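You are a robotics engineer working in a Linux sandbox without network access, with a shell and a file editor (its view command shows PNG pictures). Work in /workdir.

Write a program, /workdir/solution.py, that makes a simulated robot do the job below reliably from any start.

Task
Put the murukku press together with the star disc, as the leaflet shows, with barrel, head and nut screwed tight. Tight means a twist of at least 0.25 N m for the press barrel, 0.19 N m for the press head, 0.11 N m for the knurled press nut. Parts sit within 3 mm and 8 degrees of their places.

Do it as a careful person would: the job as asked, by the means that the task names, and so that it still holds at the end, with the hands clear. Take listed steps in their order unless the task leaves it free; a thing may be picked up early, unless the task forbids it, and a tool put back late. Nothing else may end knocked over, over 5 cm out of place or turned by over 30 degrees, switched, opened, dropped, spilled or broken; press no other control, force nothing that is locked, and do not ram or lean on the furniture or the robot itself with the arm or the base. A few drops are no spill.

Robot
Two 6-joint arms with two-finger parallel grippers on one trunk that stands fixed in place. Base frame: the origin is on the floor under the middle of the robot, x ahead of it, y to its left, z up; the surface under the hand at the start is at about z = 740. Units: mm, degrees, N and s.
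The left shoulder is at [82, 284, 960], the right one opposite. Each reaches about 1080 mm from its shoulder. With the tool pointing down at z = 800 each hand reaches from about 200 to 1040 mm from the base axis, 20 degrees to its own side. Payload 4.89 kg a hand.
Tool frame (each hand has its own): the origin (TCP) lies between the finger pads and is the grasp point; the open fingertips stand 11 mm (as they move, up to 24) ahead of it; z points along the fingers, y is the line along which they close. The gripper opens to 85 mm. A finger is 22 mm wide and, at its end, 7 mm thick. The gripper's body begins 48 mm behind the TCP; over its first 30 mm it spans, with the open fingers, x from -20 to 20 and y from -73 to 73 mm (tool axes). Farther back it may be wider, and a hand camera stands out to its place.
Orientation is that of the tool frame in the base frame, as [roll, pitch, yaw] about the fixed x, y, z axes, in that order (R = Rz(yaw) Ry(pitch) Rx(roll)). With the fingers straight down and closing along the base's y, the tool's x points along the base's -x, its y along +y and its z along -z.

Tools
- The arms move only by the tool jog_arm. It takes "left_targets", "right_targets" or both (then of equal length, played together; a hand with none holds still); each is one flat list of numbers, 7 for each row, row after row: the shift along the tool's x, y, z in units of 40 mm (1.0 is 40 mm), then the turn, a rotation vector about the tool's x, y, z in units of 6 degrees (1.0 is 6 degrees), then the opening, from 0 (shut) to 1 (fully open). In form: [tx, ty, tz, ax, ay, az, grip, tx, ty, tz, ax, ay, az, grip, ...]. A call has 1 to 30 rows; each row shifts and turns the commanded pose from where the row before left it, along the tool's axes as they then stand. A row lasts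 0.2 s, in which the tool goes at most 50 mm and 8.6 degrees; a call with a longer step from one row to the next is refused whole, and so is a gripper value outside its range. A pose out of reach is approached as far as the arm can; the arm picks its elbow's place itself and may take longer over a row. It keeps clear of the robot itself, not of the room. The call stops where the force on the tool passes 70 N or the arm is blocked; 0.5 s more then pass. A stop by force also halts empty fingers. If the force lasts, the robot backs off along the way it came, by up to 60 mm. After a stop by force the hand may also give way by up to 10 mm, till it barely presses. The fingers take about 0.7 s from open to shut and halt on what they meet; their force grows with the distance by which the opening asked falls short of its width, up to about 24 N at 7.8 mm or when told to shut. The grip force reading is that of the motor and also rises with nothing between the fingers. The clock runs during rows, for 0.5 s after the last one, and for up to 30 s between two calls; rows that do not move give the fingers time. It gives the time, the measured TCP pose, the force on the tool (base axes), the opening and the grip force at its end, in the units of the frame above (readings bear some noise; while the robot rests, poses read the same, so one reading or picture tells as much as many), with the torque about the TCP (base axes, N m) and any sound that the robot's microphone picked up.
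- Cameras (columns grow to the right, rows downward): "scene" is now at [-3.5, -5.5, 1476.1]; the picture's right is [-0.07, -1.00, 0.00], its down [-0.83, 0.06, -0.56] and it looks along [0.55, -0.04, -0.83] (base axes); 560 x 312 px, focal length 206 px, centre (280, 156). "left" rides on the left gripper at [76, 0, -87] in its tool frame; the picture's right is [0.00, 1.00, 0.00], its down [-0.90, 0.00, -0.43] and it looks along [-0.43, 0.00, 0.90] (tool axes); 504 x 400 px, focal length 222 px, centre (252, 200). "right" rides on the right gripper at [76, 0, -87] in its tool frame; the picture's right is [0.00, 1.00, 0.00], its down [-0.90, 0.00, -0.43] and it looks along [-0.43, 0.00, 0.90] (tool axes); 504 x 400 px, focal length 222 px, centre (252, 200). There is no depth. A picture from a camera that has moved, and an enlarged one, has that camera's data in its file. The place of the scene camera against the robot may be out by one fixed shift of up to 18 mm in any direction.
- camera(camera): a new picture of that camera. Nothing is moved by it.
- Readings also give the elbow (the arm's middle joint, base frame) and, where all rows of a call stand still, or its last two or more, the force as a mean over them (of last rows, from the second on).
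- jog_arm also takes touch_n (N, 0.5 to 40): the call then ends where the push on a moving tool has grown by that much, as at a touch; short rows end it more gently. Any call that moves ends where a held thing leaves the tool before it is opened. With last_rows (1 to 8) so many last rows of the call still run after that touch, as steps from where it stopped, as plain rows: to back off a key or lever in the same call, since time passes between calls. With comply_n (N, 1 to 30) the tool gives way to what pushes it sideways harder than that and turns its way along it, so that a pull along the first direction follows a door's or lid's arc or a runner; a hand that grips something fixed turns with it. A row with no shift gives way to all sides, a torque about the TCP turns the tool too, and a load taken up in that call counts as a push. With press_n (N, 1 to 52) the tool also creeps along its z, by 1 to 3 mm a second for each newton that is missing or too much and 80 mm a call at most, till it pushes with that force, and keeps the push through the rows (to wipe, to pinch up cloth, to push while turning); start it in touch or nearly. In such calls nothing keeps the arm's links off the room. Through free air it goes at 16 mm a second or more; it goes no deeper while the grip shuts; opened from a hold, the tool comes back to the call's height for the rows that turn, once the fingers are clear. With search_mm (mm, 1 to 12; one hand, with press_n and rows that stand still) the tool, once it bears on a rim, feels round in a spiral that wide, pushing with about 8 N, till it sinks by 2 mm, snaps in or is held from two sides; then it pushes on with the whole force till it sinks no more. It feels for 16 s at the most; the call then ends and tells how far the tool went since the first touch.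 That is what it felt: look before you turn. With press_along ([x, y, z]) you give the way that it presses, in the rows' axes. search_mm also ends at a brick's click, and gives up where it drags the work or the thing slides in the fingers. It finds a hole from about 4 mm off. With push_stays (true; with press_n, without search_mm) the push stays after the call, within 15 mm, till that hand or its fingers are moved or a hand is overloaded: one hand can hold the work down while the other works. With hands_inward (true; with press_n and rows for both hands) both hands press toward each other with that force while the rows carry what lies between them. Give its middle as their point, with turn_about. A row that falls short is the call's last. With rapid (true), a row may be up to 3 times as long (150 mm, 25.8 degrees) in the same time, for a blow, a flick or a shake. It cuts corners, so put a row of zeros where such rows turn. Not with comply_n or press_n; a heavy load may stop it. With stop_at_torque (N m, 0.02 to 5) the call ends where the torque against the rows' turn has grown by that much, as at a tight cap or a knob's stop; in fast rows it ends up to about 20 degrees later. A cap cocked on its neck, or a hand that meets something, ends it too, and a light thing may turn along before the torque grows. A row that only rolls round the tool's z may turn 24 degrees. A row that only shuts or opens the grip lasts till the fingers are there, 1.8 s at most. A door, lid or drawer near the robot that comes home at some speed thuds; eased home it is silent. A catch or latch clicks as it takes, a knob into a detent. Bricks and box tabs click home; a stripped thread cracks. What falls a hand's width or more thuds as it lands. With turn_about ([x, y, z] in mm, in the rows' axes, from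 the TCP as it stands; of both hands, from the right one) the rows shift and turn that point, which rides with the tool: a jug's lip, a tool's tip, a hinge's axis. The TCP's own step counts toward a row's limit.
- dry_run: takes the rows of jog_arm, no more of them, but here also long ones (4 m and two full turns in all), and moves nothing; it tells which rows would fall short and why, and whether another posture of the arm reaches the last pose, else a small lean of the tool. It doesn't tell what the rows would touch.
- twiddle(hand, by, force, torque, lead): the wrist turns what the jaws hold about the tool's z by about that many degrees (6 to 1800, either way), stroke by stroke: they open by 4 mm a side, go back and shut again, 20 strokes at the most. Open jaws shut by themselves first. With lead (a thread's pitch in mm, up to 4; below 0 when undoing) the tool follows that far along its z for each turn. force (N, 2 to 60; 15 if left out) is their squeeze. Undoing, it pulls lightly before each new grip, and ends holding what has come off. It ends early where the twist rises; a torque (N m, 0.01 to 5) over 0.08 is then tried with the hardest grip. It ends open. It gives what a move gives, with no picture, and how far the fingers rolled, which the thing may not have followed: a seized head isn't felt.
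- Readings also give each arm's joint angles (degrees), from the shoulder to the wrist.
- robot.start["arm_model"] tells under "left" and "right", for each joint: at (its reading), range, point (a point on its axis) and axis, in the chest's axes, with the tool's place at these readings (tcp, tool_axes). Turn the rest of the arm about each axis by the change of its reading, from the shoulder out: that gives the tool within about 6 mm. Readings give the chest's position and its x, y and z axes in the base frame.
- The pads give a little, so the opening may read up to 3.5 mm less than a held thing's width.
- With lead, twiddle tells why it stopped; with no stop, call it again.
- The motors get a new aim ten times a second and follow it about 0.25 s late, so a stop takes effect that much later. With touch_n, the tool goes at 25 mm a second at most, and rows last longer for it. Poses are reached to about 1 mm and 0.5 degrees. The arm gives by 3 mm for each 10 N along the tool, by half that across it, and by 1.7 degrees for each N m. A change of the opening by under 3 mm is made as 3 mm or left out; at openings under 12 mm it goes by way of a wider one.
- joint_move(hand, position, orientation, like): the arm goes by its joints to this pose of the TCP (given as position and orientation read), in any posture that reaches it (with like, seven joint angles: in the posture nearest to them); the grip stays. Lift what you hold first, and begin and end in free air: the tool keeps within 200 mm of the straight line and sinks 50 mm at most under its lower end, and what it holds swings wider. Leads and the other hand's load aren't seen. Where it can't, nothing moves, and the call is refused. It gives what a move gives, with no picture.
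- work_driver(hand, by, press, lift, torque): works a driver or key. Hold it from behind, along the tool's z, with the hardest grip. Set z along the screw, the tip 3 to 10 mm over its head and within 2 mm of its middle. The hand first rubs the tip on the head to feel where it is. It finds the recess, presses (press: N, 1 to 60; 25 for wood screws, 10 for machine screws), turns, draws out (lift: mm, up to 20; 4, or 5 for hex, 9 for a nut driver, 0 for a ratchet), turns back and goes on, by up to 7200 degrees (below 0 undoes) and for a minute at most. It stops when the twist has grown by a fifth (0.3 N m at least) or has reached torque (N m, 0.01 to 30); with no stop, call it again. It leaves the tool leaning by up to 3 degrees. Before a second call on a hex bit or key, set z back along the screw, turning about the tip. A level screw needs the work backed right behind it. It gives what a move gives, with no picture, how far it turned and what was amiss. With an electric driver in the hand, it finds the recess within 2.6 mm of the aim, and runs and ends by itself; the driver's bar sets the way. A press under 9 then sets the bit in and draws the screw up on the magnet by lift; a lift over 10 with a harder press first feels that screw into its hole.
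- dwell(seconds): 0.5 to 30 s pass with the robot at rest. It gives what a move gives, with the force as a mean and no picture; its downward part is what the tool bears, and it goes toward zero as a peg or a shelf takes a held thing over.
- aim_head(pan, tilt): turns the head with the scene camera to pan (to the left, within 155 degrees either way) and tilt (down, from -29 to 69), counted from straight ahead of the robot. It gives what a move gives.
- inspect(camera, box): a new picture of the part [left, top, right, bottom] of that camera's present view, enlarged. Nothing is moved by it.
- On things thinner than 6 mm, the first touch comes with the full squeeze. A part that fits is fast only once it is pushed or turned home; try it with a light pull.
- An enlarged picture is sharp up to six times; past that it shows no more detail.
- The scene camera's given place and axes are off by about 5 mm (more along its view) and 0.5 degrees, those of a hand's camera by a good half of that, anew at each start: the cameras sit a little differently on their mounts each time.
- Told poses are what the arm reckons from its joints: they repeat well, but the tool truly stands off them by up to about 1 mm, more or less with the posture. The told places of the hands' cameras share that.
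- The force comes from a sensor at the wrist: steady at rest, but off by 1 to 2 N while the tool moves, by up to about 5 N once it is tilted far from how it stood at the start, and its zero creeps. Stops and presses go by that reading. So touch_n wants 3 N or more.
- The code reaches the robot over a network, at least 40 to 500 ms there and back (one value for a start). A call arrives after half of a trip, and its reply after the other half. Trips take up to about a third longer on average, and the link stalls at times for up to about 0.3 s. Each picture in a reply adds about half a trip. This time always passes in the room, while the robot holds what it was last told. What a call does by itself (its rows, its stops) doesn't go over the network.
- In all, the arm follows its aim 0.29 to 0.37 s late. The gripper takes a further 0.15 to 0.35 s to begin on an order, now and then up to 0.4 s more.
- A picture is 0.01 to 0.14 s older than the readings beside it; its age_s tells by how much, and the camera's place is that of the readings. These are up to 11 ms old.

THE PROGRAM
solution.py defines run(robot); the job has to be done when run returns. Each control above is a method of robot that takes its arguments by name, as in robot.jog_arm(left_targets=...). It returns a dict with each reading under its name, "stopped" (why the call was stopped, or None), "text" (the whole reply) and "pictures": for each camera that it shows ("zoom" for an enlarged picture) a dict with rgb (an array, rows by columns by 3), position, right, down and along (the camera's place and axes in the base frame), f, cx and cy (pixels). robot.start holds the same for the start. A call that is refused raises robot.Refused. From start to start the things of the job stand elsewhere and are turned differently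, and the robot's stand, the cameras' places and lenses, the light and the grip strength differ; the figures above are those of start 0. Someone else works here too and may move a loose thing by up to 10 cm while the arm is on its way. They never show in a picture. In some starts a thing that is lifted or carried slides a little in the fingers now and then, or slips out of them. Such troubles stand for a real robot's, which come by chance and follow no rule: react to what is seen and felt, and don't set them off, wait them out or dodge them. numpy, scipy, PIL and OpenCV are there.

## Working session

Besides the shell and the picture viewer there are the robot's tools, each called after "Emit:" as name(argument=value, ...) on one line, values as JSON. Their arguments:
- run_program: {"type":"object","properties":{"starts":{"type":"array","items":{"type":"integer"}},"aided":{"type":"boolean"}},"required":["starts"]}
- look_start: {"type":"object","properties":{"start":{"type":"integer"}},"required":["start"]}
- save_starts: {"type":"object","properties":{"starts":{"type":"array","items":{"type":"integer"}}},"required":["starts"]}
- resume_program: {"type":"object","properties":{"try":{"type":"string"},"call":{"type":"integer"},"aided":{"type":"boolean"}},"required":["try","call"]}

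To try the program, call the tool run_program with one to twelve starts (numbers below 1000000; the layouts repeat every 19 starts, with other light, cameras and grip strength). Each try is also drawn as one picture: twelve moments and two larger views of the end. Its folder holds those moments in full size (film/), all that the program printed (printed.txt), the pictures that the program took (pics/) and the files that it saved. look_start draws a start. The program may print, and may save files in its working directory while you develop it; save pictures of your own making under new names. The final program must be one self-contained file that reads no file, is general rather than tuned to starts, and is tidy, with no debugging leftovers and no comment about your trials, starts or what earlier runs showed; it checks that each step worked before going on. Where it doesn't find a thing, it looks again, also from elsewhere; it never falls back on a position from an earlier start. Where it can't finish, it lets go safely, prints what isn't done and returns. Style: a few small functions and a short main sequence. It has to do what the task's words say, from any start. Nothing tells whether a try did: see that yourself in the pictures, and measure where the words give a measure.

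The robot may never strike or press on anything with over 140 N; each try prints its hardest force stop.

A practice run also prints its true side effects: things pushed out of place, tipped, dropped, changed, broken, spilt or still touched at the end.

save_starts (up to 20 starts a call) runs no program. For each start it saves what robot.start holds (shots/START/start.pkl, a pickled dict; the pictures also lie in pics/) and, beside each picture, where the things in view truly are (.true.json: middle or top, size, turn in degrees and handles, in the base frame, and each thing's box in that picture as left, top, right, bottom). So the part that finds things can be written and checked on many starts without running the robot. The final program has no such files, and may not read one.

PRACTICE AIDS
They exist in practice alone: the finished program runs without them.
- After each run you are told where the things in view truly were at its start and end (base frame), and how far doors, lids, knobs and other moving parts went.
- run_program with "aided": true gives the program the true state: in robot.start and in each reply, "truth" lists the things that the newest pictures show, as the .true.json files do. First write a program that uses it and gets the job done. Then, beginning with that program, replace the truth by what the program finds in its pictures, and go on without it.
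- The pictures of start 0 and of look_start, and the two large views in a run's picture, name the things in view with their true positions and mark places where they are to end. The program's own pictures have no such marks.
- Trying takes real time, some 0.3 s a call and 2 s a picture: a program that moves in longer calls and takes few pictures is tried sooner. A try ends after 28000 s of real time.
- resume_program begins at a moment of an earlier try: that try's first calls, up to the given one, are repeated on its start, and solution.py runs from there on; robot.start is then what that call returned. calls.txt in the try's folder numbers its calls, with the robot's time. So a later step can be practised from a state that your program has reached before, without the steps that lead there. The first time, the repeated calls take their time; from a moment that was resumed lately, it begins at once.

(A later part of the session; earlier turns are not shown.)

```bash
cd /workdir && cat dev/geo.py dev/shapes.py dev/vision.py
```

```text
from collections import namedtuple
from functools import lru_cache
from itertools import product

import cv2
import numpy as np
from scipy.ndimage import percentile_filter
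from scipy.spatial.transform import Rotation

X, Y, UP = np.eye(3)
TABLE, BOARD, POST = 740.0, 748.0, 756.5
CAMERA, FRAME, FOCAL = np.array([76, 0, -87]), np.array([504, 400]), 222


class Trouble(Exception):
    """A step did not go as it should."""


# ---------------------------------------------------------------- geometry

def unit(v):
    return v / np.linalg.norm(v, axis=-1, keepdims=True)


def turn(axis, degrees=1.0):
    return Rotation.from_rotvec(np.multiply(axis, np.radians(degrees))).as_matrix()


def rotvec(R):
    return np.degrees(Rotation.from_matrix(R).as_rotvec())


def bearing(v):
    return np.degrees(np.arctan2(v[1], v[0]))


def pose(p=(0, 0, 0), R=np.eye(3)):
    T = np.eye(4)
    T[:3, :3], T[:3, 3] = R, p
    return T


def apply(T, points):
    return points @ T[:3, :3].T + T[:3, 3]


def tilt(T):
    return np.degrees(np.arccos(np.clip(T[2, 2], -1, 1)))


def tool(azimuth, lean=0.0):
    """Tool axes with the camera towards azimuth; a positive lean points the fingers that way."""
    return turn(UP, azimuth) @ np.diag([1.0, -1.0, -1.0]) @ turn(Y, lean)


def fingertip(width):
    """How far the fingertips stand ahead of the TCP at this opening."""
    return np.sqrt(57.15 ** 2 - (width / 2 - 6) ** 2) - 32.97


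def box(x, y, z):
    return np.array([[a, b, c] for a in x for b in y for c in z], float)


def in_work_area(points):
    return np.all((points[..., :2] > [130, -620]) & (points[..., :2] < [960, 500]), axis=-1)


def moved(T, shift):
    return pose(shift) @ T

# ---------------------------------------------------------------- the parts

class Outline:
    """A circle (given its radius) or a polygon round the origin, as evenly spaced points."""

    def __init__(self, shape, spacing):
        if np.isscalar(shape):
            angles = np.linspace(0, 2 * np.pi, 90, endpoint=False)
            shape = shape * np.c_[np.cos(angles), np.sin(angles)]
        corners = np.array([*shape, shape[0]]) @ [1, 1j]
        run = np.r_[0, np.cumsum(np.abs(np.diff(corners)))]
        at = np.linspace(0, run[-1], max(16, int(run[-1] / spacing)), endpoint=False) + 0.4
        self.points = np.interp(at, run, corners)
        self.along = np.interp(at + 0.3, run, corners) - np.interp(at - 0.3, run, corners)
        self.along /= np.abs(self.along)
        self.size = np.abs(self.points).max()
        order = np.argsort(np.angle(self.points))
        self.polar = np.angle(self.points[order]), np.abs(self.points[order])

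    def beyond(self, xy):
        return np.abs(xy) - np.interp(np.angle(xy), *self.polar)


class Piece:
    """An outline drawn up from height low to high, perhaps with a hole through it."""

    def __init__(self, colour, low, high, outer, hole=None, x=0.0, spacing=2.0):
        self.colour, self.low, self.high, self.x, self.spacing = colour, low, high, x, spacing
        self.raised = lambda rise: Piece(colour, low + rise, high + rise, outer, hole, x, spacing)
        self.outer = Outline(outer, spacing)
        self.hole = None if hole is None else Outline(hole, spacing / 1.5)
        rims = [(o, z) for o in (self.outer, self.hole) if o for z in {low, high}]
        self.points = np.vstack([np.c_[o.points.real + x, o.points.imag, 0 * o.points.real + z] for o, z in rims])
        self.along = np.vstack([np.c_[o.along.real, o.along.imag, 0 * o.along.real] for o, _ in rims])
        face = np.outer(np.arange(1, 0.3, -22 / self.outer.size), self.outer.points[::4]).ravel() + x
        levels = np.linspace(low, high, int(np.ceil((high - low) / 10)) + 1)
        self.cloud = np.array([[p.real, p.imag, z] for p in face for z in levels])

    def sides(self, eye):
        """Points on the side contours, as seen from eye."""
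        o = self.outer
        facing = ((eye[0] - self.x + 1j * eye[1] - o.points) / o.along).imag
        i = np.flatnonzero(facing * np.roll(facing, -1) < 0)
        j = (i + 1) % len(facing)
        xy = (o.points[i] * facing[j] - o.points[j] * facing[i]) / (facing[j] - facing[i])
        heights = np.arange(self.low + 1, self.high - 0.9, self.spacing)
        return np.array([[p.real + self.x, p.imag, z] for p in xy for z in heights]).reshape(-1, 3)

    def hides(self, points, eye):
        ray = unit(eye - points)
        bounds = (np.array([[self.low + 0.1], [self.high - 0.1]]) - points[:, 2]) / (ray[:, 2] + 1e-9)
        near, far = np.maximum(bounds.min(0), 0.3), np.minimum(bounds.max(0), 600)
        start, step = points[:, :2] @ [1, 1j] - self.x, ray[:, :2] @ [1, 1j]
        closest = np.clip(-(start / step).real, near, far)
        xy = start + step * np.array([near, closest, far])
        hidden = (far > near) & (self.outer.beyond(xy).min(0) < -0.3)
        return hidden & (self.hole.beyond(xy).max(0) > 0.3) if self.hole else hidden


class Part:
    """Pieces on a common axis z, with the origin at the middle of the part's foot."""

    def __init__(self, name, pieces, patch, slants=(0,), period=0, shiny=False):
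        self.name, self.pieces, self.patch, self.slants, self.period = name, pieces, patch, slants, period
        self.colour, self.shiny, self.cloud = pieces[0].colour, shiny, np.vstack([piece.cloud for piece in pieces])
        self.points = np.vstack([piece.points for piece in pieces])
        _, same, count = np.unique(self.points, axis=0, return_inverse=True, return_counts=True)
        self.seamless = count[same.ravel()] == 1
        self.middle = (self.points.min(0) + self.points.max(0)) / 2
        self.size = np.linalg.norm(self.points - self.middle, axis=1).max()

    def edges(self, T, eye, others=()):
        """Visible edge points, their directions (both in the part's frame) and colours."""
        sides = [piece.sides(apply(np.linalg.inv(T), eye)) for piece in self.pieces]
        points = np.vstack([self.points, *sides])
        along = np.vstack([piece.along for piece in self.pieces] + [UP + 0 * side for side in sides])
        counts = [len(piece.points) for piece in self.pieces] + [len(side) for side in sides]
        colours = np.repeat([piece.colour for piece in self.pieces] * 2, counts)
        seen = np.r_[self.seamless, np.ones(len(points) - len(self.points), bool)]
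        for part, place in [(self, T), *others]:
            back = np.linalg.inv(place)
            for piece in part.pieces:
                seen &= ~piece.hides(apply(back @ T, points), apply(back, eye))
        return points[seen], along[seen], colours[seen]


BRASS, RED, PALE = range(3)
STAR = [((9.5, 4.6)[k % 2] * turn(UP, 30 * k)[:2, 0]) for k in range(12)]
ARM = [(59.6, 2.5), (58, 5.6), (55.3, 6.8), (12, 10.8), (-6.5, 10.8), (-9.7, 9.5), (-10.8, 6.5)]
ARM = ARM + [(x, -y) for x, y in reversed(ARM)]

SHEET = [(-155, -210), (155, -210), (155, 210), (-155, 210)]

RING = Part("ring", [Piece(BRASS, 0.4, 3.9, 28.3, 18), Piece(BRASS, 3.9, 17.5, 28.3, 24.5)], 700)
DISC = Part("star disc", [Piece(BRASS, 0, 2, 23.5, STAR)], 800, period=60)
BARREL = Part("barrel", [Piece(PALE, 0, 90, 23.8, 22.7)], 1900, (0, 90), shiny=True)
PISTON = Part("piston", [Piece(PALE, 1, 18, 20.4), Piece(PALE, 18, 30, 8)], 600, (0, 20))
HEAD = Part("head", [Piece(BRASS, 0, 12, 28.3, 24.5), Piece(BRASS, 12, 16, 28.3), Piece(BRASS, 16, 25, 10.3),
                     Piece(PALE, 25, 62, 6.5), Piece(PALE, 62, 66, 11), Piece(PALE, 66, 77.7, 4.9),
                     Piece(PALE, 77.7, 90, 2.9)], 700, (0, 109))
CRANK = Part("crank", [Piece(PALE, 0, 12, ARM, 5.25), Piece(PALE, 12, 37.7, 3, x=51.7)], 500, period=360)
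WASHER = Part("washer", [Piece(PALE, 1.7, 1.7, 9, 3.6, spacing=1.5)], 70)
NUT = Part("nut", [Piece(BRASS, 0.4, 11, 10.9), Piece(BRASS, 15.7, 15.7, 8.4)], 180)
GRIP = Part("grip", [Piece(RED, 0.4, 28, 8.8, 3.5)], 120)
SPARES = [Part("spare disc", [Piece(PALE, 2, 2, 23.5)], 800) for _ in range(2)]
LEAFLET = Part("leaflet", [Piece(PALE, 0, 0, SHEET, spacing=8)], 0, (-59,))

# ---------------------------------------------------------------- seeing

def table_tint(shots):
    """The colour of the table top, which is the commonest one in these pictures."""
    rgb = np.vstack([cv2.GaussianBlur(shot["rgb"], (0, 0), 2)[:300:4, ::4].reshape(-1, 3) for shot in shots]) + 2.0
    blue = np.log(rgb[:, 2] / rgb[:, 0])
    counts, levels = np.histogram(blue, np.arange(-0.35, 0.1, 0.01))
    commonest = levels[np.convolve(counts, [1, 2, 3, 2, 1], "same").argmax()] + 0.005
    tint = np.median(rgb[np.abs(blue - commonest) < 0.02], axis=0)
    return np.float32(tint / tint.mean())


class Picture:
    """A picture from a hand's camera, reduced to the parts' colours and to its edges."""

    def __init__(self, shot, hand, error, tint, covers):
        self.shot, self.hand, self.covers = shot, hand, covers
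        self.rgb = shot["rgb"] / tint
        r, g, b = np.moveaxis(np.log(cv2.GaussianBlur(self.rgb, (0, 0), 1.7) + 3), 2, 0)
        shrink = np.clip((shot["position"][2] - TABLE) / shot["f"] / 8, 0.02, 0.12)
        ground = percentile_filter(cv2.resize(b - r, None, fx=shrink, fy=shrink, interpolation=cv2.INTER_AREA), 70, 15)
        blue = b - r - cv2.resize(np.clip(ground, -0.1, 0), r.shape[::-1])
        pale = np.minimum((blue - 0.03) / 0.05, (g - np.percentile(g, 80) + 1.1) / 0.3)
        self.colours = np.clip([(g - b - 0.4) / 0.2, (r - g - 0.5) / 0.2, pale], 0, 1)
        self.mount(error)

    def mount(self, error):
        """Place the camera, given the error of its mount (shift and turn in the tool's axes)."""
        R, shot = self.hand[:3, :3], self.shot
        self.eye = shot["position"] + R @ error[:3]
        self.axes = np.array([shot["right"], shot["down"], shot["along"]]) @ turn(R @ error[3:]).T

    def project(self, points):
        """Pixel positions as complex numbers."""
        q = (points - self.eye) @ self.axes.T
        centre = self.shot["cx"] - 0.5 + 1j * (self.shot["cy"] - 0.5)
        return centre + self.shot["f"] * (q[..., 0] + 1j * q[..., 1]) / np.maximum(q[..., 2], 5)

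    def scale(self, point):
        return self.shot["f"] / max((point - self.eye) @ self.axes[2], 5)

    def free(self, covers):
        """A mask of the picture without its border and without the hulls of these sets of points."""
        mask = np.pad(np.ones(np.subtract(self.rgb.shape[:2], 4), np.uint8), 2)
        for uv in map(self.project, covers):
            cv2.fillConvexPoly(mask, cv2.convexHull(np.c_[uv.real, uv.imag].astype(np.int32)), 0)
        return mask

    @lru_cache(10)
    def layers(self, blur):
        """Maps of each colour's edges (their doubled direction), of each colour, of any, and of the free view."""
        light = np.log(cv2.GaussianBlur(self.rgb, (0, 0), blur) + 15)
        slope = (cv2.Sobel(light, -1, 1, 0) + 1j * cv2.Sobel(light, -1, 0, 1)) * (blur / 8)
        around = np.ones((2 * int(2 * blur) + 1,) * 2, np.uint8)
        free = cv2.erode(self.free(self.covers), around)
        brass, red = (cv2.dilate(colour, around) for colour in self.colours[:2])
        common, power = slope.sum(2) / 3, (slope.real ** 2 + slope.imag ** 2).sum(2)
        square, edges = (slope ** 2).sum(2), []
        for gate, shading in zip((brass, red, 1 - 0.7 * np.maximum(brass, red)), (0.2, 0.5, 1.0)):
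            shade = 3 * (1 - shading ** 2) * common ** 2
            strength = np.sqrt(np.abs(power - np.abs(shade))) + 1e-6
            edges.append((square - shade) * (free * (0.15 + 0.85 * gate) / strength / (cv2.dilate(strength, around) + 0.03)))
        return np.array([*edges, *self.colours * free, self.colours.max(0) * free, free], np.complex64)

    def patches(self, part, known):
        """The places on the table behind patches of the part's colour and size that no known thing explains."""
        covers = [apply(T, piece.points) for thing, T in known for piece in thing.pieces]
        free = cv2.erode(self.free(self.covers + covers), np.ones((5, 5), np.uint8))
        _, _, stats, middles = cv2.connectedComponentsWithStats(free * (self.colours[part.colour] > 0.5))
        rays = np.c_[(middles - [self.shot["cx"], self.shot["cy"]]) / self.shot["f"], np.ones(len(middles))] @ self.axes
        depths = (TABLE + 20 - self.eye[2]) / rays[:, 2]
        areas = stats[:, 4] * (depths / self.shot["f"]) ** 2
        spots = self.eye + rays * depths[:, None]
        return spots[(areas > part.patch) & (areas < 12000) & (depths > 0) & in_work_area(spots)]

    def sample(self, blur, layers, uv):
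        maps = self.layers(min(1, 1.5, 2.2, 3.2, key=lambda level: abs(level - blur)))
        u = np.clip(np.rint(uv.real).astype(int), 0, maps.shape[2] - 1)
        v = np.clip(np.rint(uv.imag).astype(int), 0, maps.shape[1] - 1)
        return maps[layers, v, u]

    def shows(self, points):
        """The share of these points that lie in the free view."""
        return self.sample(1, -1, self.project(points)).real.mean()

    def outline(self, part, T, others=()):
        """A part's visible edge points, their pixels, their normals in the picture and their colours."""
        points, along, colours = part.edges(T, self.eye, others)
        uv = self.project(apply(T, points))
        normals = 1j * (self.project(apply(T, points + 0.1 * along)) - uv) + 1e-9
        return points, uv, normals / np.abs(normals), colours

    def silhouette(self, part, T):
        """Points that the part covers, their colours, and points just around these (in the part's frame)."""
        eye = apply(np.linalg.inv(T), self.eye)
        ray = unit(part.middle - eye)
        ticks = np.linspace(-1.4, 1.4, 29) * part.size
        grid = part.middle + box(ticks, ticks, [0]) @ np.linalg.svd([ray])[2][[1, 2, 0]]
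        behind = grid + unit(grid - eye) * part.size
        colours = np.full(len(grid), -1)
        for piece in reversed(part.pieces):
            colours[piece.hides(behind, eye)] = piece.colour
        inside = colours >= 0
        around = cv2.dilate(inside.reshape(29, 29).astype(np.uint8), np.ones((5, 5), np.uint8)).ravel() > inside
        return grid[inside], colours[inside], grid[around]


def nudge(T, change, about):
    """T shifted by change[:3] and turned by change[3:] about one of its own points."""
    centre = apply(T, about)
    return pose(centre + change[:3], turn(change[3:])) @ pose(-centre) @ T


def edge_offsets(picture, part, T, reach, others=()):
    """Where the picture's edges lie off the part's outline, within about reach mm."""
    scale = picture.scale(apply(T, part.middle))
    blur, spread = np.clip(reach * scale / 2.5, 1, 3), max(reach * scale, 1.2)
    points, uv, normals, colours = picture.outline(part, T, others)
    steps = np.linspace(-2.5, 2.5, 21) * spread
    found = picture.sample(blur, colours[:, None], uv[:, None] + normals[:, None] * steps)
    match = np.maximum((found / normals[:, None] ** 2).real, 0)
    weights = match ** 3 * np.exp(-0.5 * (steps / spread) ** 2)
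    total = weights.sum(1) + 1e-6
    free = picture.sample(blur, -1, uv).real > 0
    support = (match * np.exp(-0.5 * (steps / spread) ** 2)).max(1)
    return points[free], normals[free], (weights @ steps / total)[free], support[free], scale


def slopes(function, size):
    return np.array([(function(0.01 * step) - function(-0.01 * step)) / 0.02 for step in np.eye(size)]).T


def fit(part, T, pictures, doubt, others=(), reach=2.5, axes=np.eye(3)):
    """Pull a part's pose onto the pictures' edges; returns it with the share of the outline that is borne out.

    doubt holds how far T may be off: shifts along the axes in mm and turns about them in degrees."""
    scaled = np.kron(np.eye(2), axes) / doubt
    first, change, prior = T, np.zeros(6), scaled @ scaled.T
    for reach in np.r_[np.geomspace(reach, 0.4, 9), 0.35, 0.35, 0.35]:
        T, A, b, supports = nudge(first, change, part.middle), prior.copy(), -prior @ change, []
        for picture in pictures:
            points, normals, offsets, support, scale = edge_offsets(picture, part, T, reach, others)
            J = slopes(lambda d: (picture.project(apply(nudge(first, change + d, part.middle), points)) / normals).real, 6)
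            weighted = J.T * support ** 2 / (4 * (reach * scale) ** 2 + 4)
            A, b = A + weighted @ J, b + 1.5 * weighted @ offsets
            supports.append(support)
        change = change + np.linalg.solve(A, b)
    supports = np.concatenate(supports)
    return nudge(first, change, part.middle), supports.sum() / (len(supports) + 10)


def calibrate(part, T, pictures):
    """The error of a hand camera's mount, from pictures of one resting part taken with the hand turned."""
    state = np.zeros(12)
    prior = np.diag(1 / np.square([4, 4, 4, 0.4, 0.4, 0.4, 5, 5, 0.3, 0.3, 0.3, 0.3]))

    def across(picture, points, normals, state):
        picture.mount(state[:6])
        return (picture.project(apply(nudge(T, state[6:], part.middle), points)) / normals).real

    for reach in np.r_[np.geomspace(3, 0.4, 14), [0.35] * 6]:
        A, b = prior.copy(), -prior @ state
        for picture in pictures:
            picture.mount(state[:6])
            points, normals, offsets, support, scale = edge_offsets(picture, part, nudge(T, state[6:], part.middle), reach)
            J = slopes(lambda d: across(picture, points, normals, state + d), 12)
            weighted = J.T * support ** 2 / (4 * (reach * scale) ** 2 + 4)
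            A, b = A + weighted @ J, b + 1.5 * weighted @ offsets
        state = state + np.linalg.solve(A, b)
    return state[:6], nudge(T, state[6:], part.middle)
```

```bash
cd /workdir && cat dev/search.py dev/arm.py
```

```text
def rests(part, slant, fineness):
    """The ways a part may lie at this slant, with its middle over the origin and its lowest point at height 0."""
    first, last = (-16, 17) if part is LEAFLET else (0, 360 if slant % 180 else part.period)
    for yaw in np.arange(first, last + 0.1, 80 * fineness / part.size / (np.sin(np.radians(abs(slant))) if slant % 180 else 1)):
        T = pose(R=turn(UP, yaw) @ turn(Y, slant)) @ pose(-part.middle)
        yield pose(-UP * apply(T, part.points)[:, 2].min()) @ T


def some(items, count=50):
    return items[np.linspace(0, len(items) - 1, min(count, len(items))).astype(int)]


def sweep(part, T, pictures, shifts, step):
    """How well the pictures' edges and colours bear out the part at T, moved by each of these small shifts."""
    sums = np.zeros((3, 2, len(shifts)))
    for picture in pictures:
        points, _, normals, colours = picture.outline(part, T)
        inside, fills, around = picture.silhouette(part, T)
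        blur = np.clip(0.55 * step * picture.scale(T[:3, 3]), 1, 4)
        tests = [(points, colours, normals ** 2), (inside, fills + 3, 1 + 0 * fills), (around, [6], [1])]
        for total, (points, layers, expected) in zip(sums, tests):
            uv = picture.project(apply(T, some(points))[:, None] + shifts)
            total[0] += (picture.sample(blur, some(np.c_[layers]), uv) / some(np.c_[expected])).real.mean(0)
            total[1] += picture.sample(blur, -1, uv).real.mean(0)
    edges, inside, around = sums[:, 0] / np.maximum(sums[:, 1], [[0.8], [0.6], [0.1]])
    mirror = part.shiny and tilt(T) < 45  # a standing barrel takes on the table's colour
    return np.maximum(edges + 0.1, 0) * np.maximum(2 * edges - 0.25 if mirror else inside - around, 0)


def search(part, pictures, centre, half, step, floors, others=()):
    """The likeliest pose of a part that rests within half of centre, with its merit."""
    ticks, found = np.arange(-half, half + 0.1, step), []
    shifts = box(ticks, ticks, floors)
    for slant in part.slants:
        for rest in rests(part, slant, step):
            T = moved(rest, [*centre[:2], floors[0]])
            scores = sweep(part, T, pictures, shifts - UP * floors[0], step)
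            found.append((scores.max(), moved(T, shifts[scores.argmax()] - UP * floors[0])))
    found = [T for score, T in sorted(found, key=lambda item: -item[0])[:25] if score > 0.08]
    fits = [fit(part, T, pictures, [4, 4, 4, 5, 5, 5], others, 3)[0]
            for T in apart(found, lambda T: apply(T, part.size * (X if part is CRANK else UP)), 8)[:3]]
    fits = [T for T in fits if floors[0] - 9 < apply(T, part.points)[:, 2].min() < floors[-1] + 9]
    return max([(0, None)] + [(merit(part, T, pictures), T) for T in fits], key=lambda item: item[0])


def apart(items, place, gap):
    """The items without those that lie within gap of an earlier one."""
    kept = []
    for item in items:
        if all(np.linalg.norm(place(item) - place(other)) > gap for other in kept):
            kept.append(item)
    return kept


def merit(part, T, pictures):
    return sweep(part, T, pictures, np.zeros((1, 3)), 1)[0]


def level(part, T):
    """The same pose, but upright if it nearly is, and a round part turned about its axis so that its y is level."""
    slant = tilt(T) * (tilt(T) > 5)
    if slant and part.period:
        return T
    yaw = bearing(T[:3, 2]) if slant else bearing(T[:3, 0]) * bool(part.period)
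    return pose(apply(T, part.middle), turn(UP, yaw) @ turn(Y, slant)) @ pose(-part.middle)


def finds(part, pictures, known, last):
    """The poses that a part may have behind the patches which no known thing explains, with their merits."""
    spots = [spot for picture in pictures for spot in picture.patches(part, known)]
    areas = [(spot, 0.7 * part.size + 8) for spot in apart(spots, lambda spot: spot, 0.3 * part.size + 5)]
    for spot, half in areas + ([(last[:3, 3], 110)] if part is BARREL and last is not None else []):
        room = spot + part.size * box(*[np.linspace(-1, 1, 5)] * 2, [0])
        seeing = sorted(pictures, key=lambda picture: -picture.shows(room) - 0.2 * picture.scale(spot))
        seeing = [picture for picture in apart(seeing, lambda picture: picture.eye, 10)[:2] if picture.shows(room) > 0.4]
        step = np.clip(part.size / 10, 1.5, 4)
        floors = np.arange(TABLE - 1, (POST if part in (DISC, WASHER, *SPARES) else BOARD) + 5, 2 * step)
        score, T = search(part, seeing, spot, half, step, floors)
        if score > 0.1 and in_work_area(T[:3, 3]):
            yield score * (0.4 + 0.3 * sum(picture.shows(apply(T, part.points)) ** 2 for picture in seeing)), T


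# ---------------------------------------------------------------- the arms

def hand_boxes(width):
    """The hand as boxes in the tool's axes (low and high corner, mirrored in y), from the fingertips back."""
    tip, half = fingertip(width), width / 2
    return np.array([[(-11, half, tip - 37), (11, half + 7, tip)], [(-11, half, tip - 37), (11, half + 13, tip - 6)],
                     [(-16, half, -60), (16, half + 31, tip - 36)], [(-20, 0, -100), (20, 70, -48)],
                     [(20, 0, -116), (97, 21, -81)], [(-55, 0, -122), (37, 15, -82)], [(-38, 0, -290), (38, 38, -100)]])


def box_points(boxes, count=2):
    """A grid of points in each of these boxes and in their mirror images."""
    return np.array([box(*np.linspace(low, high, count).T) * [1, side, 1] for low, high in boxes for side in (1, -1)])


def between(a, b, roll, share):
    """The pose at this share of the way from a to b, the wrist rolling by roll degrees in all."""
    swing = rotvec(a[:3, :3].T @ b[:3, :3] @ turn(UP, -roll))
    return pose(a[:3, 3] + share * (b - a)[:3, 3], a[:3, :3] @ turn(swing * share) @ turn(UP, roll * share))


def route(a, b, roll, stations, step):
    """Poses from a to b, one for each row, through stations (share of the way, height)."""
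    span = np.linalg.norm((b - a)[:2, 3])
    angle = abs(roll) + np.linalg.norm(rotvec(a[:3, :3].T @ b[:3, :3] @ turn(UP, -roll)))
    poses = []
    for first, last in zip(stations, stations[1:]):
        share, rise = np.abs(np.subtract(last, first))
        rows = int(np.ceil(max(np.hypot(share * span, rise) / step, share * angle / 8.3)))
        for share, height in np.linspace(first, last, rows + 1)[1:]:
            poses.append(between(a, b, roll, share))
            poses[-1][2, 3] = height
    return poses


def stations(a, b, lifts):
    """Up from a, across, and down to b, by these two lifts; the height changes near the higher end."""
    first, last = lifts + [a[2, 3], b[2, 3]]
    near, far = np.minimum(np.array([130, 260]) / (np.linalg.norm((b - a)[:2, 3]) + 1), 1)
    bends = (near, far) if first > last else (1 - far, 1 - near)
    return [(0, a[2, 3]), (0, first), (bends[0], first), (bends[1], last), (1, last), (1, b[2, 3])]


def gaps(points, boxes, T):
    """How far each point, and lastly the boards, lie from a hand made of these boxes."""
    local = apply(np.linalg.inv(T), points)
    local[:, 1] = np.abs(local[:, 1])
    beyond = np.maximum(boxes[:, :1] - local, local - boxes[:, 1:])
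    distances = np.linalg.norm(np.maximum(beyond, 0), axis=2) + np.minimum(beyond.max(2), 0)
    return np.r_[distances.min(0), apply(T, box_points(boxes[2:]))[..., 2].min() - BOARD]


def back(T, distance):
    """A hand's pose drawn back along its fingers."""
    return T @ pose(-distance * UP)


class Arm:
    """One arm with its gripper and camera, and the part that it carries."""

    def __init__(self, robot, readings, side):
        self.robot, self.readings, self.side, self.sign = robot, readings, side, 1 if side == "left" else -1
        self.model = {key: np.array(value, float) for key, value in robot.start["arm_model"][side].items()}
        self.sense = np.sign(self.model["axis"][6] @ self.model["tool_axes"][2])
        self.width, self.error, self.tint = 85.0, np.zeros(6), np.ones(3, np.float32)
        self.part = self.in_hand = self.taken_at = None

    def call(self, name, **arguments):
        try:
            reply = getattr(self.robot, name)(**arguments)
        except self.robot.Refused as refusal:
            raise Trouble(f"{name} was refused: {refusal}") from refusal
        self.readings.update(reply)
        return reply

    def rest(self):
        """Wait a moment for fresh readings."""
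        self.call("dwell", seconds=0.7)
        return self

    def read(self, name):
        return np.array(self.readings[f"{self.side}_{name}"], float)

    @property
    def pose(self):
        return pose(self.read("position"), Rotation.from_euler("xyz", self.read("orientation"), True).as_matrix())

    def links(self, angles):
        """The joints' places and axes, and the tool's pose, at these joint angles."""
        T, points, axes = pose(self.readings["chest position"]), [], []
        for point, axis, change in zip(self.model["point"], self.model["axis"], angles - self.model["at"]):
            points.append(apply(T, point))
            axes.append(T[:3, :3] @ axis)
            T = T @ pose(point, turn(axis, change)) @ pose(-point)
        return np.array(points), np.array(axes), T @ pose(self.model["tcp"], self.model["tool_axes"].T)

    def solve(self, goal):
        """Joint angles for a pose, or None where it is out of reach or folds the arm onto the robot."""
        angles = np.array([0, 15, 0, 90, 105, 90, 0.0])
        for _ in range(25):
            points, axes, T = self.links(angles)
            error = np.r_[(goal - T)[:3, 3] / 300, (goal - T)[:3, 2]]
            if np.abs(error).max() < 1e-3:
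                angles[6] = self.sense * bearing(goal[:3, 0] @ T[:3, :2])
                low, high = self.model["range"].T
                free = 20 < angles[3] < 157.5 and points[5, 0] > 110
                return angles if free and np.all((1.02 * angles >= low) & (1.02 * angles <= high)) else None
            J = np.c_[np.cross(axes, T[:3, 3] - points) / 300, np.cross(axes, T[:3, 2])][:6].T
            step = np.degrees(np.linalg.solve(J.T @ J + 1e-3 * np.eye(6), J.T @ error))
            angles[:6] += step * min(1, 20 / np.abs(step).max())
        return None

    def wrist_gap(self, points, T):
        """How far the wrist's housings stay from these points and from the boards, with the hand at T."""
        angles = self.solve(T)
        if angles is None:
            return np.inf
        first, second = self.links(angles)[0][4:6]
        third = back(T, 242)[:3, 3]
        axes = np.vstack([np.linspace(1.2 * first - 0.2 * second, second, 7), np.linspace(1.3 * second - 0.3 * third, third, 6)])
        return min(np.linalg.norm(points[:, None] - axes, axis=2).min(), axes[:, 2].min() - BOARD - 20) - 55

    def boxes(self):
        """The hand as boxes, with one more round the part that it carries."""
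        boxes = hand_boxes(self.read("opening"))
        if not self.part:
            return boxes
        points = apply(self.in_hand, self.part.points)
        points[:, 1] = np.abs(points[:, 1])
        return np.r_[boxes, [[points.min(0) * [1, 0, 1], points.max(0)]]]

    def roll_to(self, angle):
        """The roll about the tool's z that brings the last joint to this angle."""
        return self.sense * (angle - self.read("joint angles")[6])

    def targets(self, poses):
        """The rows that lead through these poses, split into calls."""
        steps = [np.linalg.inv(a) @ b for a, b in zip([self.pose, *poses], poses)]
        rows = np.round([[*step[:3, 3] / 40, *rotvec(step[:3, :3]) / 6, self.width / 85] for step in steps], 6)
        return [{f"{self.side}_targets": rows[first:first + 30].ravel().tolist()} for first in range(0, len(rows), 30)]

    def reaches(self, goal):
        angles = self.solve(goal)
        if angles is None:
            return False
        poses = [between(self.pose, goal, self.roll_to(angles[6]), share) for share in np.linspace(0.2, 1, 5)]
        return "no clear posture" not in self.call("dry_run", **self.targets(poses)[0])["text"]

    def follow(self, poses, **options):
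        """Go through these poses, one in each row; returns why the arm stopped early, if it did."""
        for targets in self.targets(poses):
            stopped = self.call("jog_arm", **targets, **options)["stopped"]
            if self.part and (self.read("opening") < 8 or "left the tool" in (stopped or "")):
                raise Trouble(f"the {self.part.name} slipped out of the fingers")
            if stopped and not options:
                raise Trouble(f"the {self.side} arm was stopped: {stopped}")
            if stopped:
                return stopped
        return None

    def go(self, goal, step=40, **options):
        """Go straight to a pose nearby."""
        start = self.pose
        return self.follow(route(start, goal, 0, [(0, start[2, 3]), (1, goal[2, 3])], step), **options)

    def swing(self, point, axis, degrees, rate, **options):
        """Turn the hand about a line, by rate degrees in a row."""
        start, angles = self.pose, np.linspace(0, degrees, int(np.ceil(abs(degrees) / rate)) + 1)[1:]
        return self.follow([pose(point, turn(axis, angle)) @ pose(-point) @ start for angle in angles], **options)

    def roll(self, degrees, rate, **options):
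        return self.swing(self.pose[:3, 3], self.pose[:3, 2], degrees, rate, **options)

    def open(self, width, **options):
        self.part = None
        if self.width != min(width, 85):
            self.width = min(width, 85)
            self.follow([self.pose], **options)

    def grip(self, width, **options):
        self.open(0, **options)
        if not -5 < self.read("opening") - width < 2.5:
            raise Trouble(f"the {self.side} hand closed to {self.read('opening'):.0f} mm instead of {width:.0f} mm")

    def twist(self, point):
        """The torque on the hand about the upright line through a point, in N m."""
        return (self.read("ft_torque") + np.cross(self.read("position") - point, self.read("contact_force")) / 1000)[2]

    def shoot(self, window):
        return self.call("inspect", camera=self.side, box=[int(edge) for edge in window])["pictures"]["zoom"]

    def picture(self, shot, hand=None, hidden=()):
        hand = self.pose if hand is None else hand
        fingers = box_points(hand_boxes(self.read("opening"))[:4])
        return Picture(shot, hand, self.error, self.tint, [*apply(hand, fingers), *hidden])

    def close_up(self, point, radius, hidden=()):
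        """An enlarged picture of what lies within radius of a point."""
        view = turn(Y, 25.5) @ (apply(np.linalg.inv(self.pose), point) - CAMERA - self.error[:3])
        middle = np.clip(FRAME / 2 + FOCAL * np.array([view[1], -view[0]]) / view[2], 30, FRAME - 30)
        half = FRAME / FRAME[1] * max(FOCAL * radius / view[2], 34)
        return self.picture(self.shoot([*np.maximum(middle - half, 0), *np.minimum(middle + half, FRAME)]), None, hidden)
```

```bash
cd /workdir && cat dev/bench.py dev/hands.py
```

```text
# ---------------------------------------------------------------- the table

LOOSE = [RING, DISC, HEAD, *SPARES, BARREL, PISTON, CRANK, NUT, GRIP, WASHER]
LIFTS = (0, 15, 30, 50, 75, 110, 160, 220)
WHOLE, TILES = [0, 0, 504, 400], ([0, 0, 302, 240], [202, 0, 504, 240])


def awkwardness(arm, T):
    """Hands work best from above or from their own side, with the jaws level and the camera towards the robot."""
    x, y, z = T[:3, :3].T
    return 5 * x[0] + 40 * abs(y[2]) + 30 * (1 + z[2]) + (10 * arm.sign * z[1] - 5 * z[0]) * np.hypot(*z[:2])


class Bench:
    """Both arms, and where the things on the table are known to be."""

    def __init__(self, robot):
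        readings = dict(robot.start)
        self.arms = [Arm(robot, readings, side) for side in ("left", "right")]
        self.places, self.fitted, self.site, self.worker = {}, [], None, None

    def other(self, arm):
        return self.arms[arm is self.arms[0]]

    def middle(self, part):
        return apply(self.places[part], part.middle)

    def neighbours(self, part, point):
        return [(thing, T) for thing, T in self.places.items()
                if thing is not part and np.linalg.norm(self.middle(thing) - point) < 140]

    def obstacles(self, arm, skip=()):
        other = self.other(arm)
        hand = apply(other.pose, box_points(other.boxes(), 4).reshape(-1, 3))
        return np.vstack([hand] + [apply(T, thing.cloud) for thing, T in self.places.items() if thing not in skip])

    def choose(self, arm, options, width, also=lambda T: [T], skip=()):
        """Of options (cost, hand pose, ...), the handiest one that is clear of everything and within reach."""
        points, boxes, rated = self.obstacles(arm, skip), hand_boxes(width), []
        for option in options:
            room = np.min([gaps(points, boxes, T) for T in also(option[1])], axis=0)
            if room.min() > 1:
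                tightness = max(12 - room[:-1].min(), 0) + max(12 - room[-1], 0)
                rated.append((option[0] + awkwardness(arm, option[1]) + 3 * tightness, option))
        for _, option in sorted(rated, key=lambda item: item[0]):
            if all(arm.wrist_gap(points, T) > 12 and arm.reaches(T) for T in also(option[1])):
                return option[1:]
        raise Trouble(f"the {arm.side} hand has no room")

    def travel(self, arm, goal):
        """Move a hand to a pose by the lowest route that is clear of everything known."""
        start, angles, points, boxes = arm.pose, arm.solve(goal), self.obstacles(arm), arm.boxes()
        if angles is None:
            raise Trouble(f"a pose is out of the {arm.side} arm's reach")
        room = np.minimum(gaps(points, boxes, start), gaps(points, boxes, goal)) - 3
        wrist_room = min(arm.wrist_gap(points, start) - 3, arm.wrist_gap(points, goal) - 3, 8)
        for margin, lifts in product((20, 4), sorted(box(LIFTS, LIFTS, [0])[:, :2], key=sum)):
            poses = route(start, goal, arm.roll_to(angles[6]), stations(start, goal, lifts), 30 if arm.part else 45)
            if (all(np.all(gaps(points, boxes, T) >= np.minimum(room, margin)) for T in poses)
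                    and all(arm.wrist_gap(points, T) >= wrist_room for T in poses[::2])):
                break
        else:
            raise Trouble(f"the {arm.side} hand has no clear way")
        arm.follow(poses)
        if np.abs(arm.pose - goal).max() > 3:
            arm.go(goal)
        if np.abs(arm.pose - goal).max() > 5:
            raise Trouble(f"the {arm.side} arm fell short")

    def park(self, arm):
        if arm.sign * (arm.pose[1, 3] - self.site[1]) < 290 or arm.pose[2, 2] > -0.9:
            spots = [(z / 20, pose([x, self.site[1] + 310 * arm.sign, z], tool(180))) for x in (480, 540) for z in (835, 890)]
            self.travel(arm, *self.choose(arm, spots, 85))

    def roles(self, part):
        """The arm on a part's side and the other one, which gets out of its way."""
        if part not in self.places:
            self.survey()
        if part not in self.places:
            raise Trouble(f"the {part.name} is nowhere to be seen")
        arm = self.arms[bool(self.middle(part)[1] < self.site[1] - 60)]
        self.park(self.other(arm))
        return arm, self.other(arm)

    def survey(self):
        """Look over the table from above with both hands."""
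        views = []
        for arm, y in zip(self.arms, (190, -230)):
            shots = []
            arm.open(85)
            for x, aside, lean in (670, 25, -12), (580, -25, -5), (480, 25, 5), (400, -25, 10):
                self.travel(arm, pose([x, y + aside, 1020], tool(180, lean)))
                shots += [(arm.shoot(tile), arm.pose) for tile in TILES]
            arm.tint = table_tint([shot for shot, _ in shots])
            views.append([arm.picture(shot, hand) for shot, hand in shots])
        if LEAFLET not in self.places:
            self.find_leaflet(self.arms[0])
        self.update(self.loose(), views, 0)

    def find_leaflet(self, arm):
        self.travel(arm, pose([500, 170, 1000], tool(180, -35)))
        score, T = search(LEAFLET, [arm.picture(arm.shoot(WHOLE))], (880, 150), 200, 5, [TABLE])
        if score > 0.1:
            self.places[LEAFLET] = T

    def loose(self):
        return [thing for thing in LOOSE if thing not in self.fitted]

    def update(self, missing, views, least):
        """Find these things anew in the pictures (a list for each hand)."""
        known = [(thing, T) for thing, T in self.places.items() if thing not in missing]
        for thing in missing:
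            found = [item for pictures in views for item in finds(thing, pictures, known, self.places.get(thing))
                     if item[0] > least]
            if found:
                self.places[thing] = max(found, key=lambda item: item[0])[1]
                known.append((thing, self.places[thing]))

    def still_there(self, thing, pictures):
        if thing not in self.places:
            return False
        T = self.places[thing]
        seeing = [picture for picture in pictures if picture.shows(apply(T, thing.points)) > 0.8]
        if seeing:
            T, _ = fit(thing, T, seeing, [4, 4, 4, 4, 4, 4], reach=3)
            if merit(thing, T, seeing) < 0.2:
                return False
        self.places[thing] = T
        return True

    def viewpoints(self, arm, point, top, overhead=25):
        """Take a hand to two poses side by side from which its camera looks down on a point."""
        def pair(T):
            return [T @ pose(30 * side * Y) for side in (-1, 1)]

        options = []
        for azimuth, lean, rise in box((180, 135, 225, 90, 270), (0, 15, 30), (0, 40)):
            R = tool(azimuth, lean)
            spot = point - overhead * R[:, 0]
            options.append((lean / 3 + rise / 4, pose(spot + R[:, 2] * (max(830, top + 25) + rise - spot[2]) / R[2, 2], R)))
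        for T in sorted(pair(*self.choose(arm, options, arm.width, pair)), key=lambda T: np.linalg.norm(T - arm.pose)):
            self.travel(arm, T)
            yield

    def look(self, arm, part):
        """Find a loose part's pose from close by, following it if it was moved; returns the pictures."""
        arm.open(85)
        for _ in range(3):
            middle, wide, close = self.middle(part), [], []
            for _ in self.viewpoints(arm, middle, apply(self.places[part], part.points)[:, 2].max()):
                wide.append(arm.picture(arm.shoot(WHOLE)))
                close.append(arm.close_up(middle, part.size + 22))
            self.update([thing for thing in self.loose() if not self.still_there(thing, wide)], [wide], 0.2)
            if np.linalg.norm(self.middle(part) - middle) < 14:
                step, floors = np.clip(part.size / 18, 1, 3), np.linspace(TABLE, POST, 5)
                score, T = search(part, close, self.middle(part), 9, step, floors, self.neighbours(part, middle))
                if score > 0.14:
                    self.places[part] = level(part, T)
                    return close
        del self.places[part]
        raise Trouble(f"the {part.name} is not where it was seen")

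    def press(self):
        """The round parts that are fitted so far, as one part."""
        pieces = [piece.raised(self.places[part][2, 3] - TABLE)
                  for part in (RING, BARREL, HEAD) if part in self.fitted for piece in part.pieces]
        return Part("press", pieces, 0, shiny=BARREL in self.fitted)

    def sight_press(self, arm, height):
        """Correct the place of the press from a picture of it at this height, taken from where the hand is."""
        carried = [apply(arm.pose @ arm.in_hand, piece.points) for piece in arm.part.pieces] if arm.part else []
        picture = arm.close_up(self.site + height * UP, 50, carried)
        above = [(part, self.places[part]) for part in (CRANK, WASHER, NUT) if part in self.fitted]
        T, support = fit(self.press(), pose(self.site), [picture], [3, 3, 0.3, 0.1, 0.1, 0.1], above)
        if support < 0.15:
            raise Trouble("the press is not where it was")
        self.shift_press(apply(T, height * UP) - self.site)

    def find_press(self):
        """Look for the press from high above, as it may have been moved."""
        arm, press = self.worker, self.press()
        self.park(self.other(arm))
        arm.open(85)
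        pictures = [arm.close_up(self.site, 170) for _ in self.viewpoints(arm, self.site, TABLE + 210)]
        score, T = search(press, pictures, self.site, 110, 2.5, [TABLE])
        if score < 0.1:
            raise Trouble("the press is nowhere to be seen")
        self.shift_press(apply(T, press.middle) - self.site)

    def shift_press(self, shift):
        self.site = self.site + shift * [1, 1, 0]
        self.places.update({part: moved(self.places[part], shift * [1, 1, 0]) for part in self.fitted})


# ---------------------------------------------------------------- handling

Hold = namedtuple("Hold", "height depth width leans")
Hold.__doc__ = "A grip on a part's axis: the height on it, how far the fingertips pass it, the width, the hand's leans."

ANY_LEAN = (0, 15, -15, 25, -25, 35, -35)
TOP_HOLDS = {RING: Hold(12, 6, 57, ANY_LEAN), DISC: Hold(1, 7, 47, (0, 8, -8)), BARREL: Hold(78, 12, 48, (0,)),
             PISTON: Hold(27, 5, 16, (0, 12, -12, 20, -20)), HEAD: Hold(62, 6, 22, ANY_LEAN), CRANK: Hold(7, 4.5, 21.6, ANY_LEAN),
             WASHER: Hold(1, 6.5, 18, (0,)), NUT: Hold(9, 4.5, 22, ANY_LEAN), GRIP: Hold(20, 6, 17.5, ANY_LEAN)}
SIDE_HOLDS = {BARREL: Hold(66, 12, 48, (-60, -70, -50, 60, 70)), HEAD: Hold(8, 8, 57, (-65, -75, -58, 75, 85))}
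FLAT_HOLDS = {DISC: Hold(14, 9, 47, (60, 56)), WASHER: Hold(14, 9, 18, (60, 56))}

# Heights of each part's foot over the table: where it enters, below which it is in, down to which the hand feels
# for its place, where it is let go and where it ends.
Fit = namedtuple("Fit", "entry inside deepest stop seat")
FITS = {DISC: Fit(24, 27, 18, 24, 4), BARREL: Fit(18, 14, 8.5, 12, 6), PISTON: Fit(96, 92, 72, 72, 6),
        HEAD: Fit(96, 92, 84, 90, 84), CRANK: Fit(174, 170, 144, 150, 150), WASHER: Fit(174, 171.5, 161, 167, 162),
        NUT: Fit(174, 172.4, 165, 171, 164), GRIP: Fit(188, 184, 156, 162, 162)}
PIN = np.array([51.7, 0, 0])


def hold_pose(hold, azimuth, lean):
    return back(pose(hold.height * UP, tool(azimuth, lean)), fingertip(hold.width) - hold.depth)


def hold_for(part, T, towards):
    """From above; from the side where a part is to be turned; with the pads' corners where a thin one lies flat."""
    holds = SIDE_HOLDS if tilt(T) > 45 or np.any(towards) else TOP_HOLDS
    if part in FLAT_HOLDS and T[2, 3] < BOARD + 4:
        holds = FLAT_HOLDS
    if part not in holds:
        raise Trouble(f"the {part.name} has fallen over")
    return holds[part]


def grasps(part, T, hold, towards):
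    """The ways to take a part as it lies: cost, hand pose and the part's pose."""
    ends = [T, T @ pose(90 * UP, turn(Y, 180))] if hold is SIDE_HOLDS[BARREL] else [T]
    spacing = 180 if hold in (TOP_HOLDS[CRANK], TOP_HOLDS[WASHER]) else 15  # the washer lies on a rail along x
    tips, floor = box_points(hand_boxes(hold.width)[:2]), apply(T, part.points)[:, 2].min()
    floor -= 8 if part in FLAT_HOLDS else 5 * (hold.width < 47)
    for end, (rank, lean), azimuth in product(ends, enumerate(hold.leans), range(0, 360, spacing)):
        hand = end @ hold_pose(hold, azimuth, lean)
        if end[:3, 2] @ towards >= 0 and apply(hand, tips)[..., 2].min() > floor:
            yield 5 * rank + 15 * (part is CRANK and azimuth == 0), hand, end


def way_in(hand):
    return [hand, moved(hand, 30 * UP), back(hand, 40), moved(back(hand, 40), 35 * UP)]


def close_in(arm, goal, width):
    """Bring the open fingers to a part from just behind it, feeling the way, and grip it."""
    if not arm.go(back(goal, 9), 3, touch_n=4) and not arm.go(goal, 1.5, touch_n=4):
        return arm.grip(width)
    if (goal - arm.pose)[:3, 3] @ goal[:3, 2] > 7:
        raise Trouble(f"the {arm.side} hand met something on its way in")
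    return arm.grip(width, press_n=3)


def pinch(arm, goal, width):
    """Lower the open fingers until their corners touch the surface beside a thin part, and grip it."""
    arm.go(moved(goal, 8 * UP), 5)
    arm.go(moved(goal, -6 * UP), 1, touch_n=3)
    arm.grip(width)


def pick(bench, arm, part, towards=np.zeros(3)):
    """Take a loose part and lift it clear; tells whether it stood upright.

    Given a direction, it is taken from the side by the end that points that way."""
    pictures = bench.look(arm, part)
    hold = hold_for(part, bench.places[part], towards)
    take, spare = (pinch, 8) if hold in FLAT_HOLDS.values() else (close_in, 24 if part is RING else 16)
    opening = min(hold.width + spare, 85)
    hand, T = bench.choose(arm, grasps(part, bench.places[part], hold, towards), opening, way_in, [part])
    arm.open(opening)
    bench.travel(arm, back(hand, 35))
    middle = apply(T, part.middle)
    pictures.append(arm.close_up(middle, part.size + 12))
    others = bench.neighbours(part, middle)
    seen, _ = fit(part, T, pictures, [2] * 6, others, 1.2)
    if fit(part, seen, pictures[-1:], [1] * 6, others, 1.2)[1] < 0.18:
        raise Trouble(f"the {part.name} has been moved")
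    take(arm, moved(hand, apply(seen, hold.height * UP) - apply(T, hold.height * UP)), hold.width)
    arm.part, arm.in_hand, arm.taken_at = part, np.linalg.inv(arm.pose) @ seen, arm.pose
    arm.in_hand[1, 3] -= apply(arm.in_hand, hold.height * UP)[1]
    del bench.places[part]
    arm.go(moved(arm.pose, 30 * UP), 10)
    return tilt(T) < 45


def sight_part(arm):
    """Correct the pose of the carried part in the hand from a picture."""
    part, hand = arm.part, arm.pose
    picture = arm.close_up(apply(hand @ arm.in_hand, part.middle), part.size + 12)
    T, support = fit(part, hand @ arm.in_hand, [picture], [2, 1, 1, 1, 3, 1], reach=2, axes=hand[:3, :3])
    if support < 0.15:
        raise Trouble(f"the {part.name} has shifted in the fingers")
    arm.in_hand = np.linalg.inv(hand) @ T


def release(arm, spare=12):
    """Open the fingers and draw them back."""
    arm.open(max(arm.width, arm.read("opening") + spare * (arm.width == 0)))
    arm.go(back(arm.pose, 40), 10)


def set_down(bench, arm, hand):
    """Lower the carried part by touch onto what lies under this pose of the hand, and let go."""
    part = arm.part
    bench.travel(arm, moved(hand, 30 * UP))
    if not arm.go(moved(hand, 10 * UP), 3, touch_n=4):
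        arm.go(moved(hand, -8 * UP), 1, touch_n=3)
    bench.places[part] = arm.pose @ arm.in_hand
    release(arm)


def put(bench, arm, spots, slants):
    """Put the carried part on the freest of these spots on the table, at the least of these slants that leaves room."""
    points, part, options = bench.obstacles(arm), arm.part, []
    for spot, slant, sign, yaw in product(spots, slants, (1, -1), range(0, 360, 30)):
        room = np.linalg.norm((points - spot)[points[:, 2] < TABLE + 100, :2], axis=1).min()
        T = pose(R=turn(UP, yaw) @ turn(arm.in_hand[1, :3], sign * slant)) @ pose(-part.middle)
        if room > 55 or len(spots) == 1:
            options.append((max(80 - room, 0) + 2 * slant,
                            moved(T, spot - UP * apply(T, part.points)[:, 2].min()) @ np.linalg.inv(arm.in_hand)))
    set_down(bench, arm, *bench.choose(arm, options, arm.read("opening") + 12, way_in))
    if max(slants) < 45:
        bench.places[part] = pose(bench.places[part][:3, 3] * [1, 1, 0] + TABLE * UP)


def put_aside(bench, arm, slants=None):
    """Put the carried part beside the press; unless told otherwise, so that it comes to stand upright."""
    bench.park(bench.other(arm))
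    spots = [bench.site + turn(UP, angle) @ X * 100 for angle in (0, -30, -60, -90, -120, -150, 180)]
    put(bench, arm, spots, slants or ((0, 15, 25, 32) if arm.part is HEAD else (0, 10)))


def turn_over(bench, arm):
    """Stand the carried barrel aside, lay it down, take it by its other end and stand it up again."""
    put_aside(bench, arm)
    pick(bench, arm, BARREL, UP)
    put_aside(bench, arm, [90])
    pick(bench, arm, BARREL, -bench.places[BARREL][:3, 2])
    put_aside(bench, arm)


def seat(bench, part):
    """The point on the table under a part's place in the press."""
    return apply(bench.places[CRANK], PIN) * [1, 1, 0] + TABLE * UP if part is GRIP else bench.site


def placing(bench, arm, part):
    """How to turn the carried part, upright, so that the hand has room over its place."""
    def swept(hand):
        return [hand, moved(hand, (FITS[part].entry - FITS[part].stop + 30) * UP)]

    options = []
    for yaw in range(0, 360, 15):
        T = pose(seat(bench, part) + FITS[part].stop * UP, turn(UP, yaw))
        options.append((-30 * arm.sign * T[1, 0] * (part is CRANK), T @ np.linalg.inv(arm.in_hand), T[:3, :3]))
    return bench.choose(arm, options, arm.read("opening") + 12, swept, bench.fitted)[1]


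def insert(bench, arm, part):
    """Lower the carried part into its place by sight and touch, trying a little to the side where it catches.

    Returns the height that its foot came to, and how it is turned."""
    entry, inside, deepest, *_ = FITS[part]
    R = placing(bench, arm, part)

    def aim(height, offset=(0, 0)):
        return pose(seat(bench, part) + [*offset, height], R) @ np.linalg.inv(arm.in_hand)

    def sight():
        sight_part(arm)
        bench.sight_press(arm, entry - 15)
        if part is GRIP:
            sight_crank(bench, arm)

    def lower(offset):
        arm.go(aim(entry + 6, offset))
        arm.go(aim(entry + 3, offset))
        arm.go(aim(deepest, offset), 1, touch_n=3)
        return (arm.pose @ arm.in_hand)[2, 3] - TABLE

    bench.travel(arm, aim(entry + 30))
    sight()
    if part in (WASHER, NUT):  # a touch on the stud's top tells how deep they sit in the fingers
        error = lower(4.5 * arm.pose[:2, 1]) - entry
        arm.in_hand = moved(arm.in_hand, -np.clip(error, -4, 4) * arm.pose[2, :3])
    for offset in [(0, 0), (0, 0), *(turn(UP, 137.5 * k)[:2, 0] * (0.7 + 0.12 * k) for k in range(10))]:
        arm.go(aim(entry + 9), 10)
        sight()
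        height = lower(offset)
        if height < inside:
            return height, R
    raise Trouble(f"the {part.name} does not go into its place")


def sight_crank(bench, arm):
    """Find in a picture how the clamped crank is turned about the spindle."""
    carried = [apply(arm.pose @ arm.in_hand, arm.part.points)] if arm.part else []
    picture = arm.close_up(bench.middle(CRANK), 50 if arm.part else 80, carried)
    others = [(part, bench.places[part]) for part in (HEAD, NUT)]
    yaws = bearing(bench.places[CRANK][:3, 0]) + (np.arange(-10, 11, 5) if arm.part else np.arange(0, 360, 5))
    T, support = max((fit(CRANK, pose(bench.site + FITS[CRANK].seat * UP, turn(UP, yaw)), [picture],
                          [1, 1, 0.3, 0.2, 0.2, 3], others) for yaw in yaws), key=lambda item: item[1])
    if support < 0.2:
        raise Trouble("the crank is not where it was")
    bench.places[CRANK] = T


def sits(bench, arm, part):
    """Whether two pictures show a part where it should sit."""
    T, top = bench.places[part], max(apply(bench.places[thing], thing.points)[:, 2].max() for thing in bench.fitted)
    arm.open(85)
    pictures = []
    for _ in bench.viewpoints(arm, apply(T, part.middle), top, 76 if part is PISTON else 25):
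        bench.sight_press(arm, min(T[2, 3] - TABLE + part.middle[2], 110))
        pictures.append(arm.close_up(bench.middle(part), part.size + 12))
    T = bench.places[part]
    seen, support = fit(part, T, pictures, [1, 1, 3, 5, 5, 5], bench.neighbours(part, T[:3, 3]))
    bench.places[part] = seen if part is CRANK else T
    return support > 0.12 and np.linalg.norm(apply(seen - T, part.middle)) < 3.5 and tilt(seen) < 10
```

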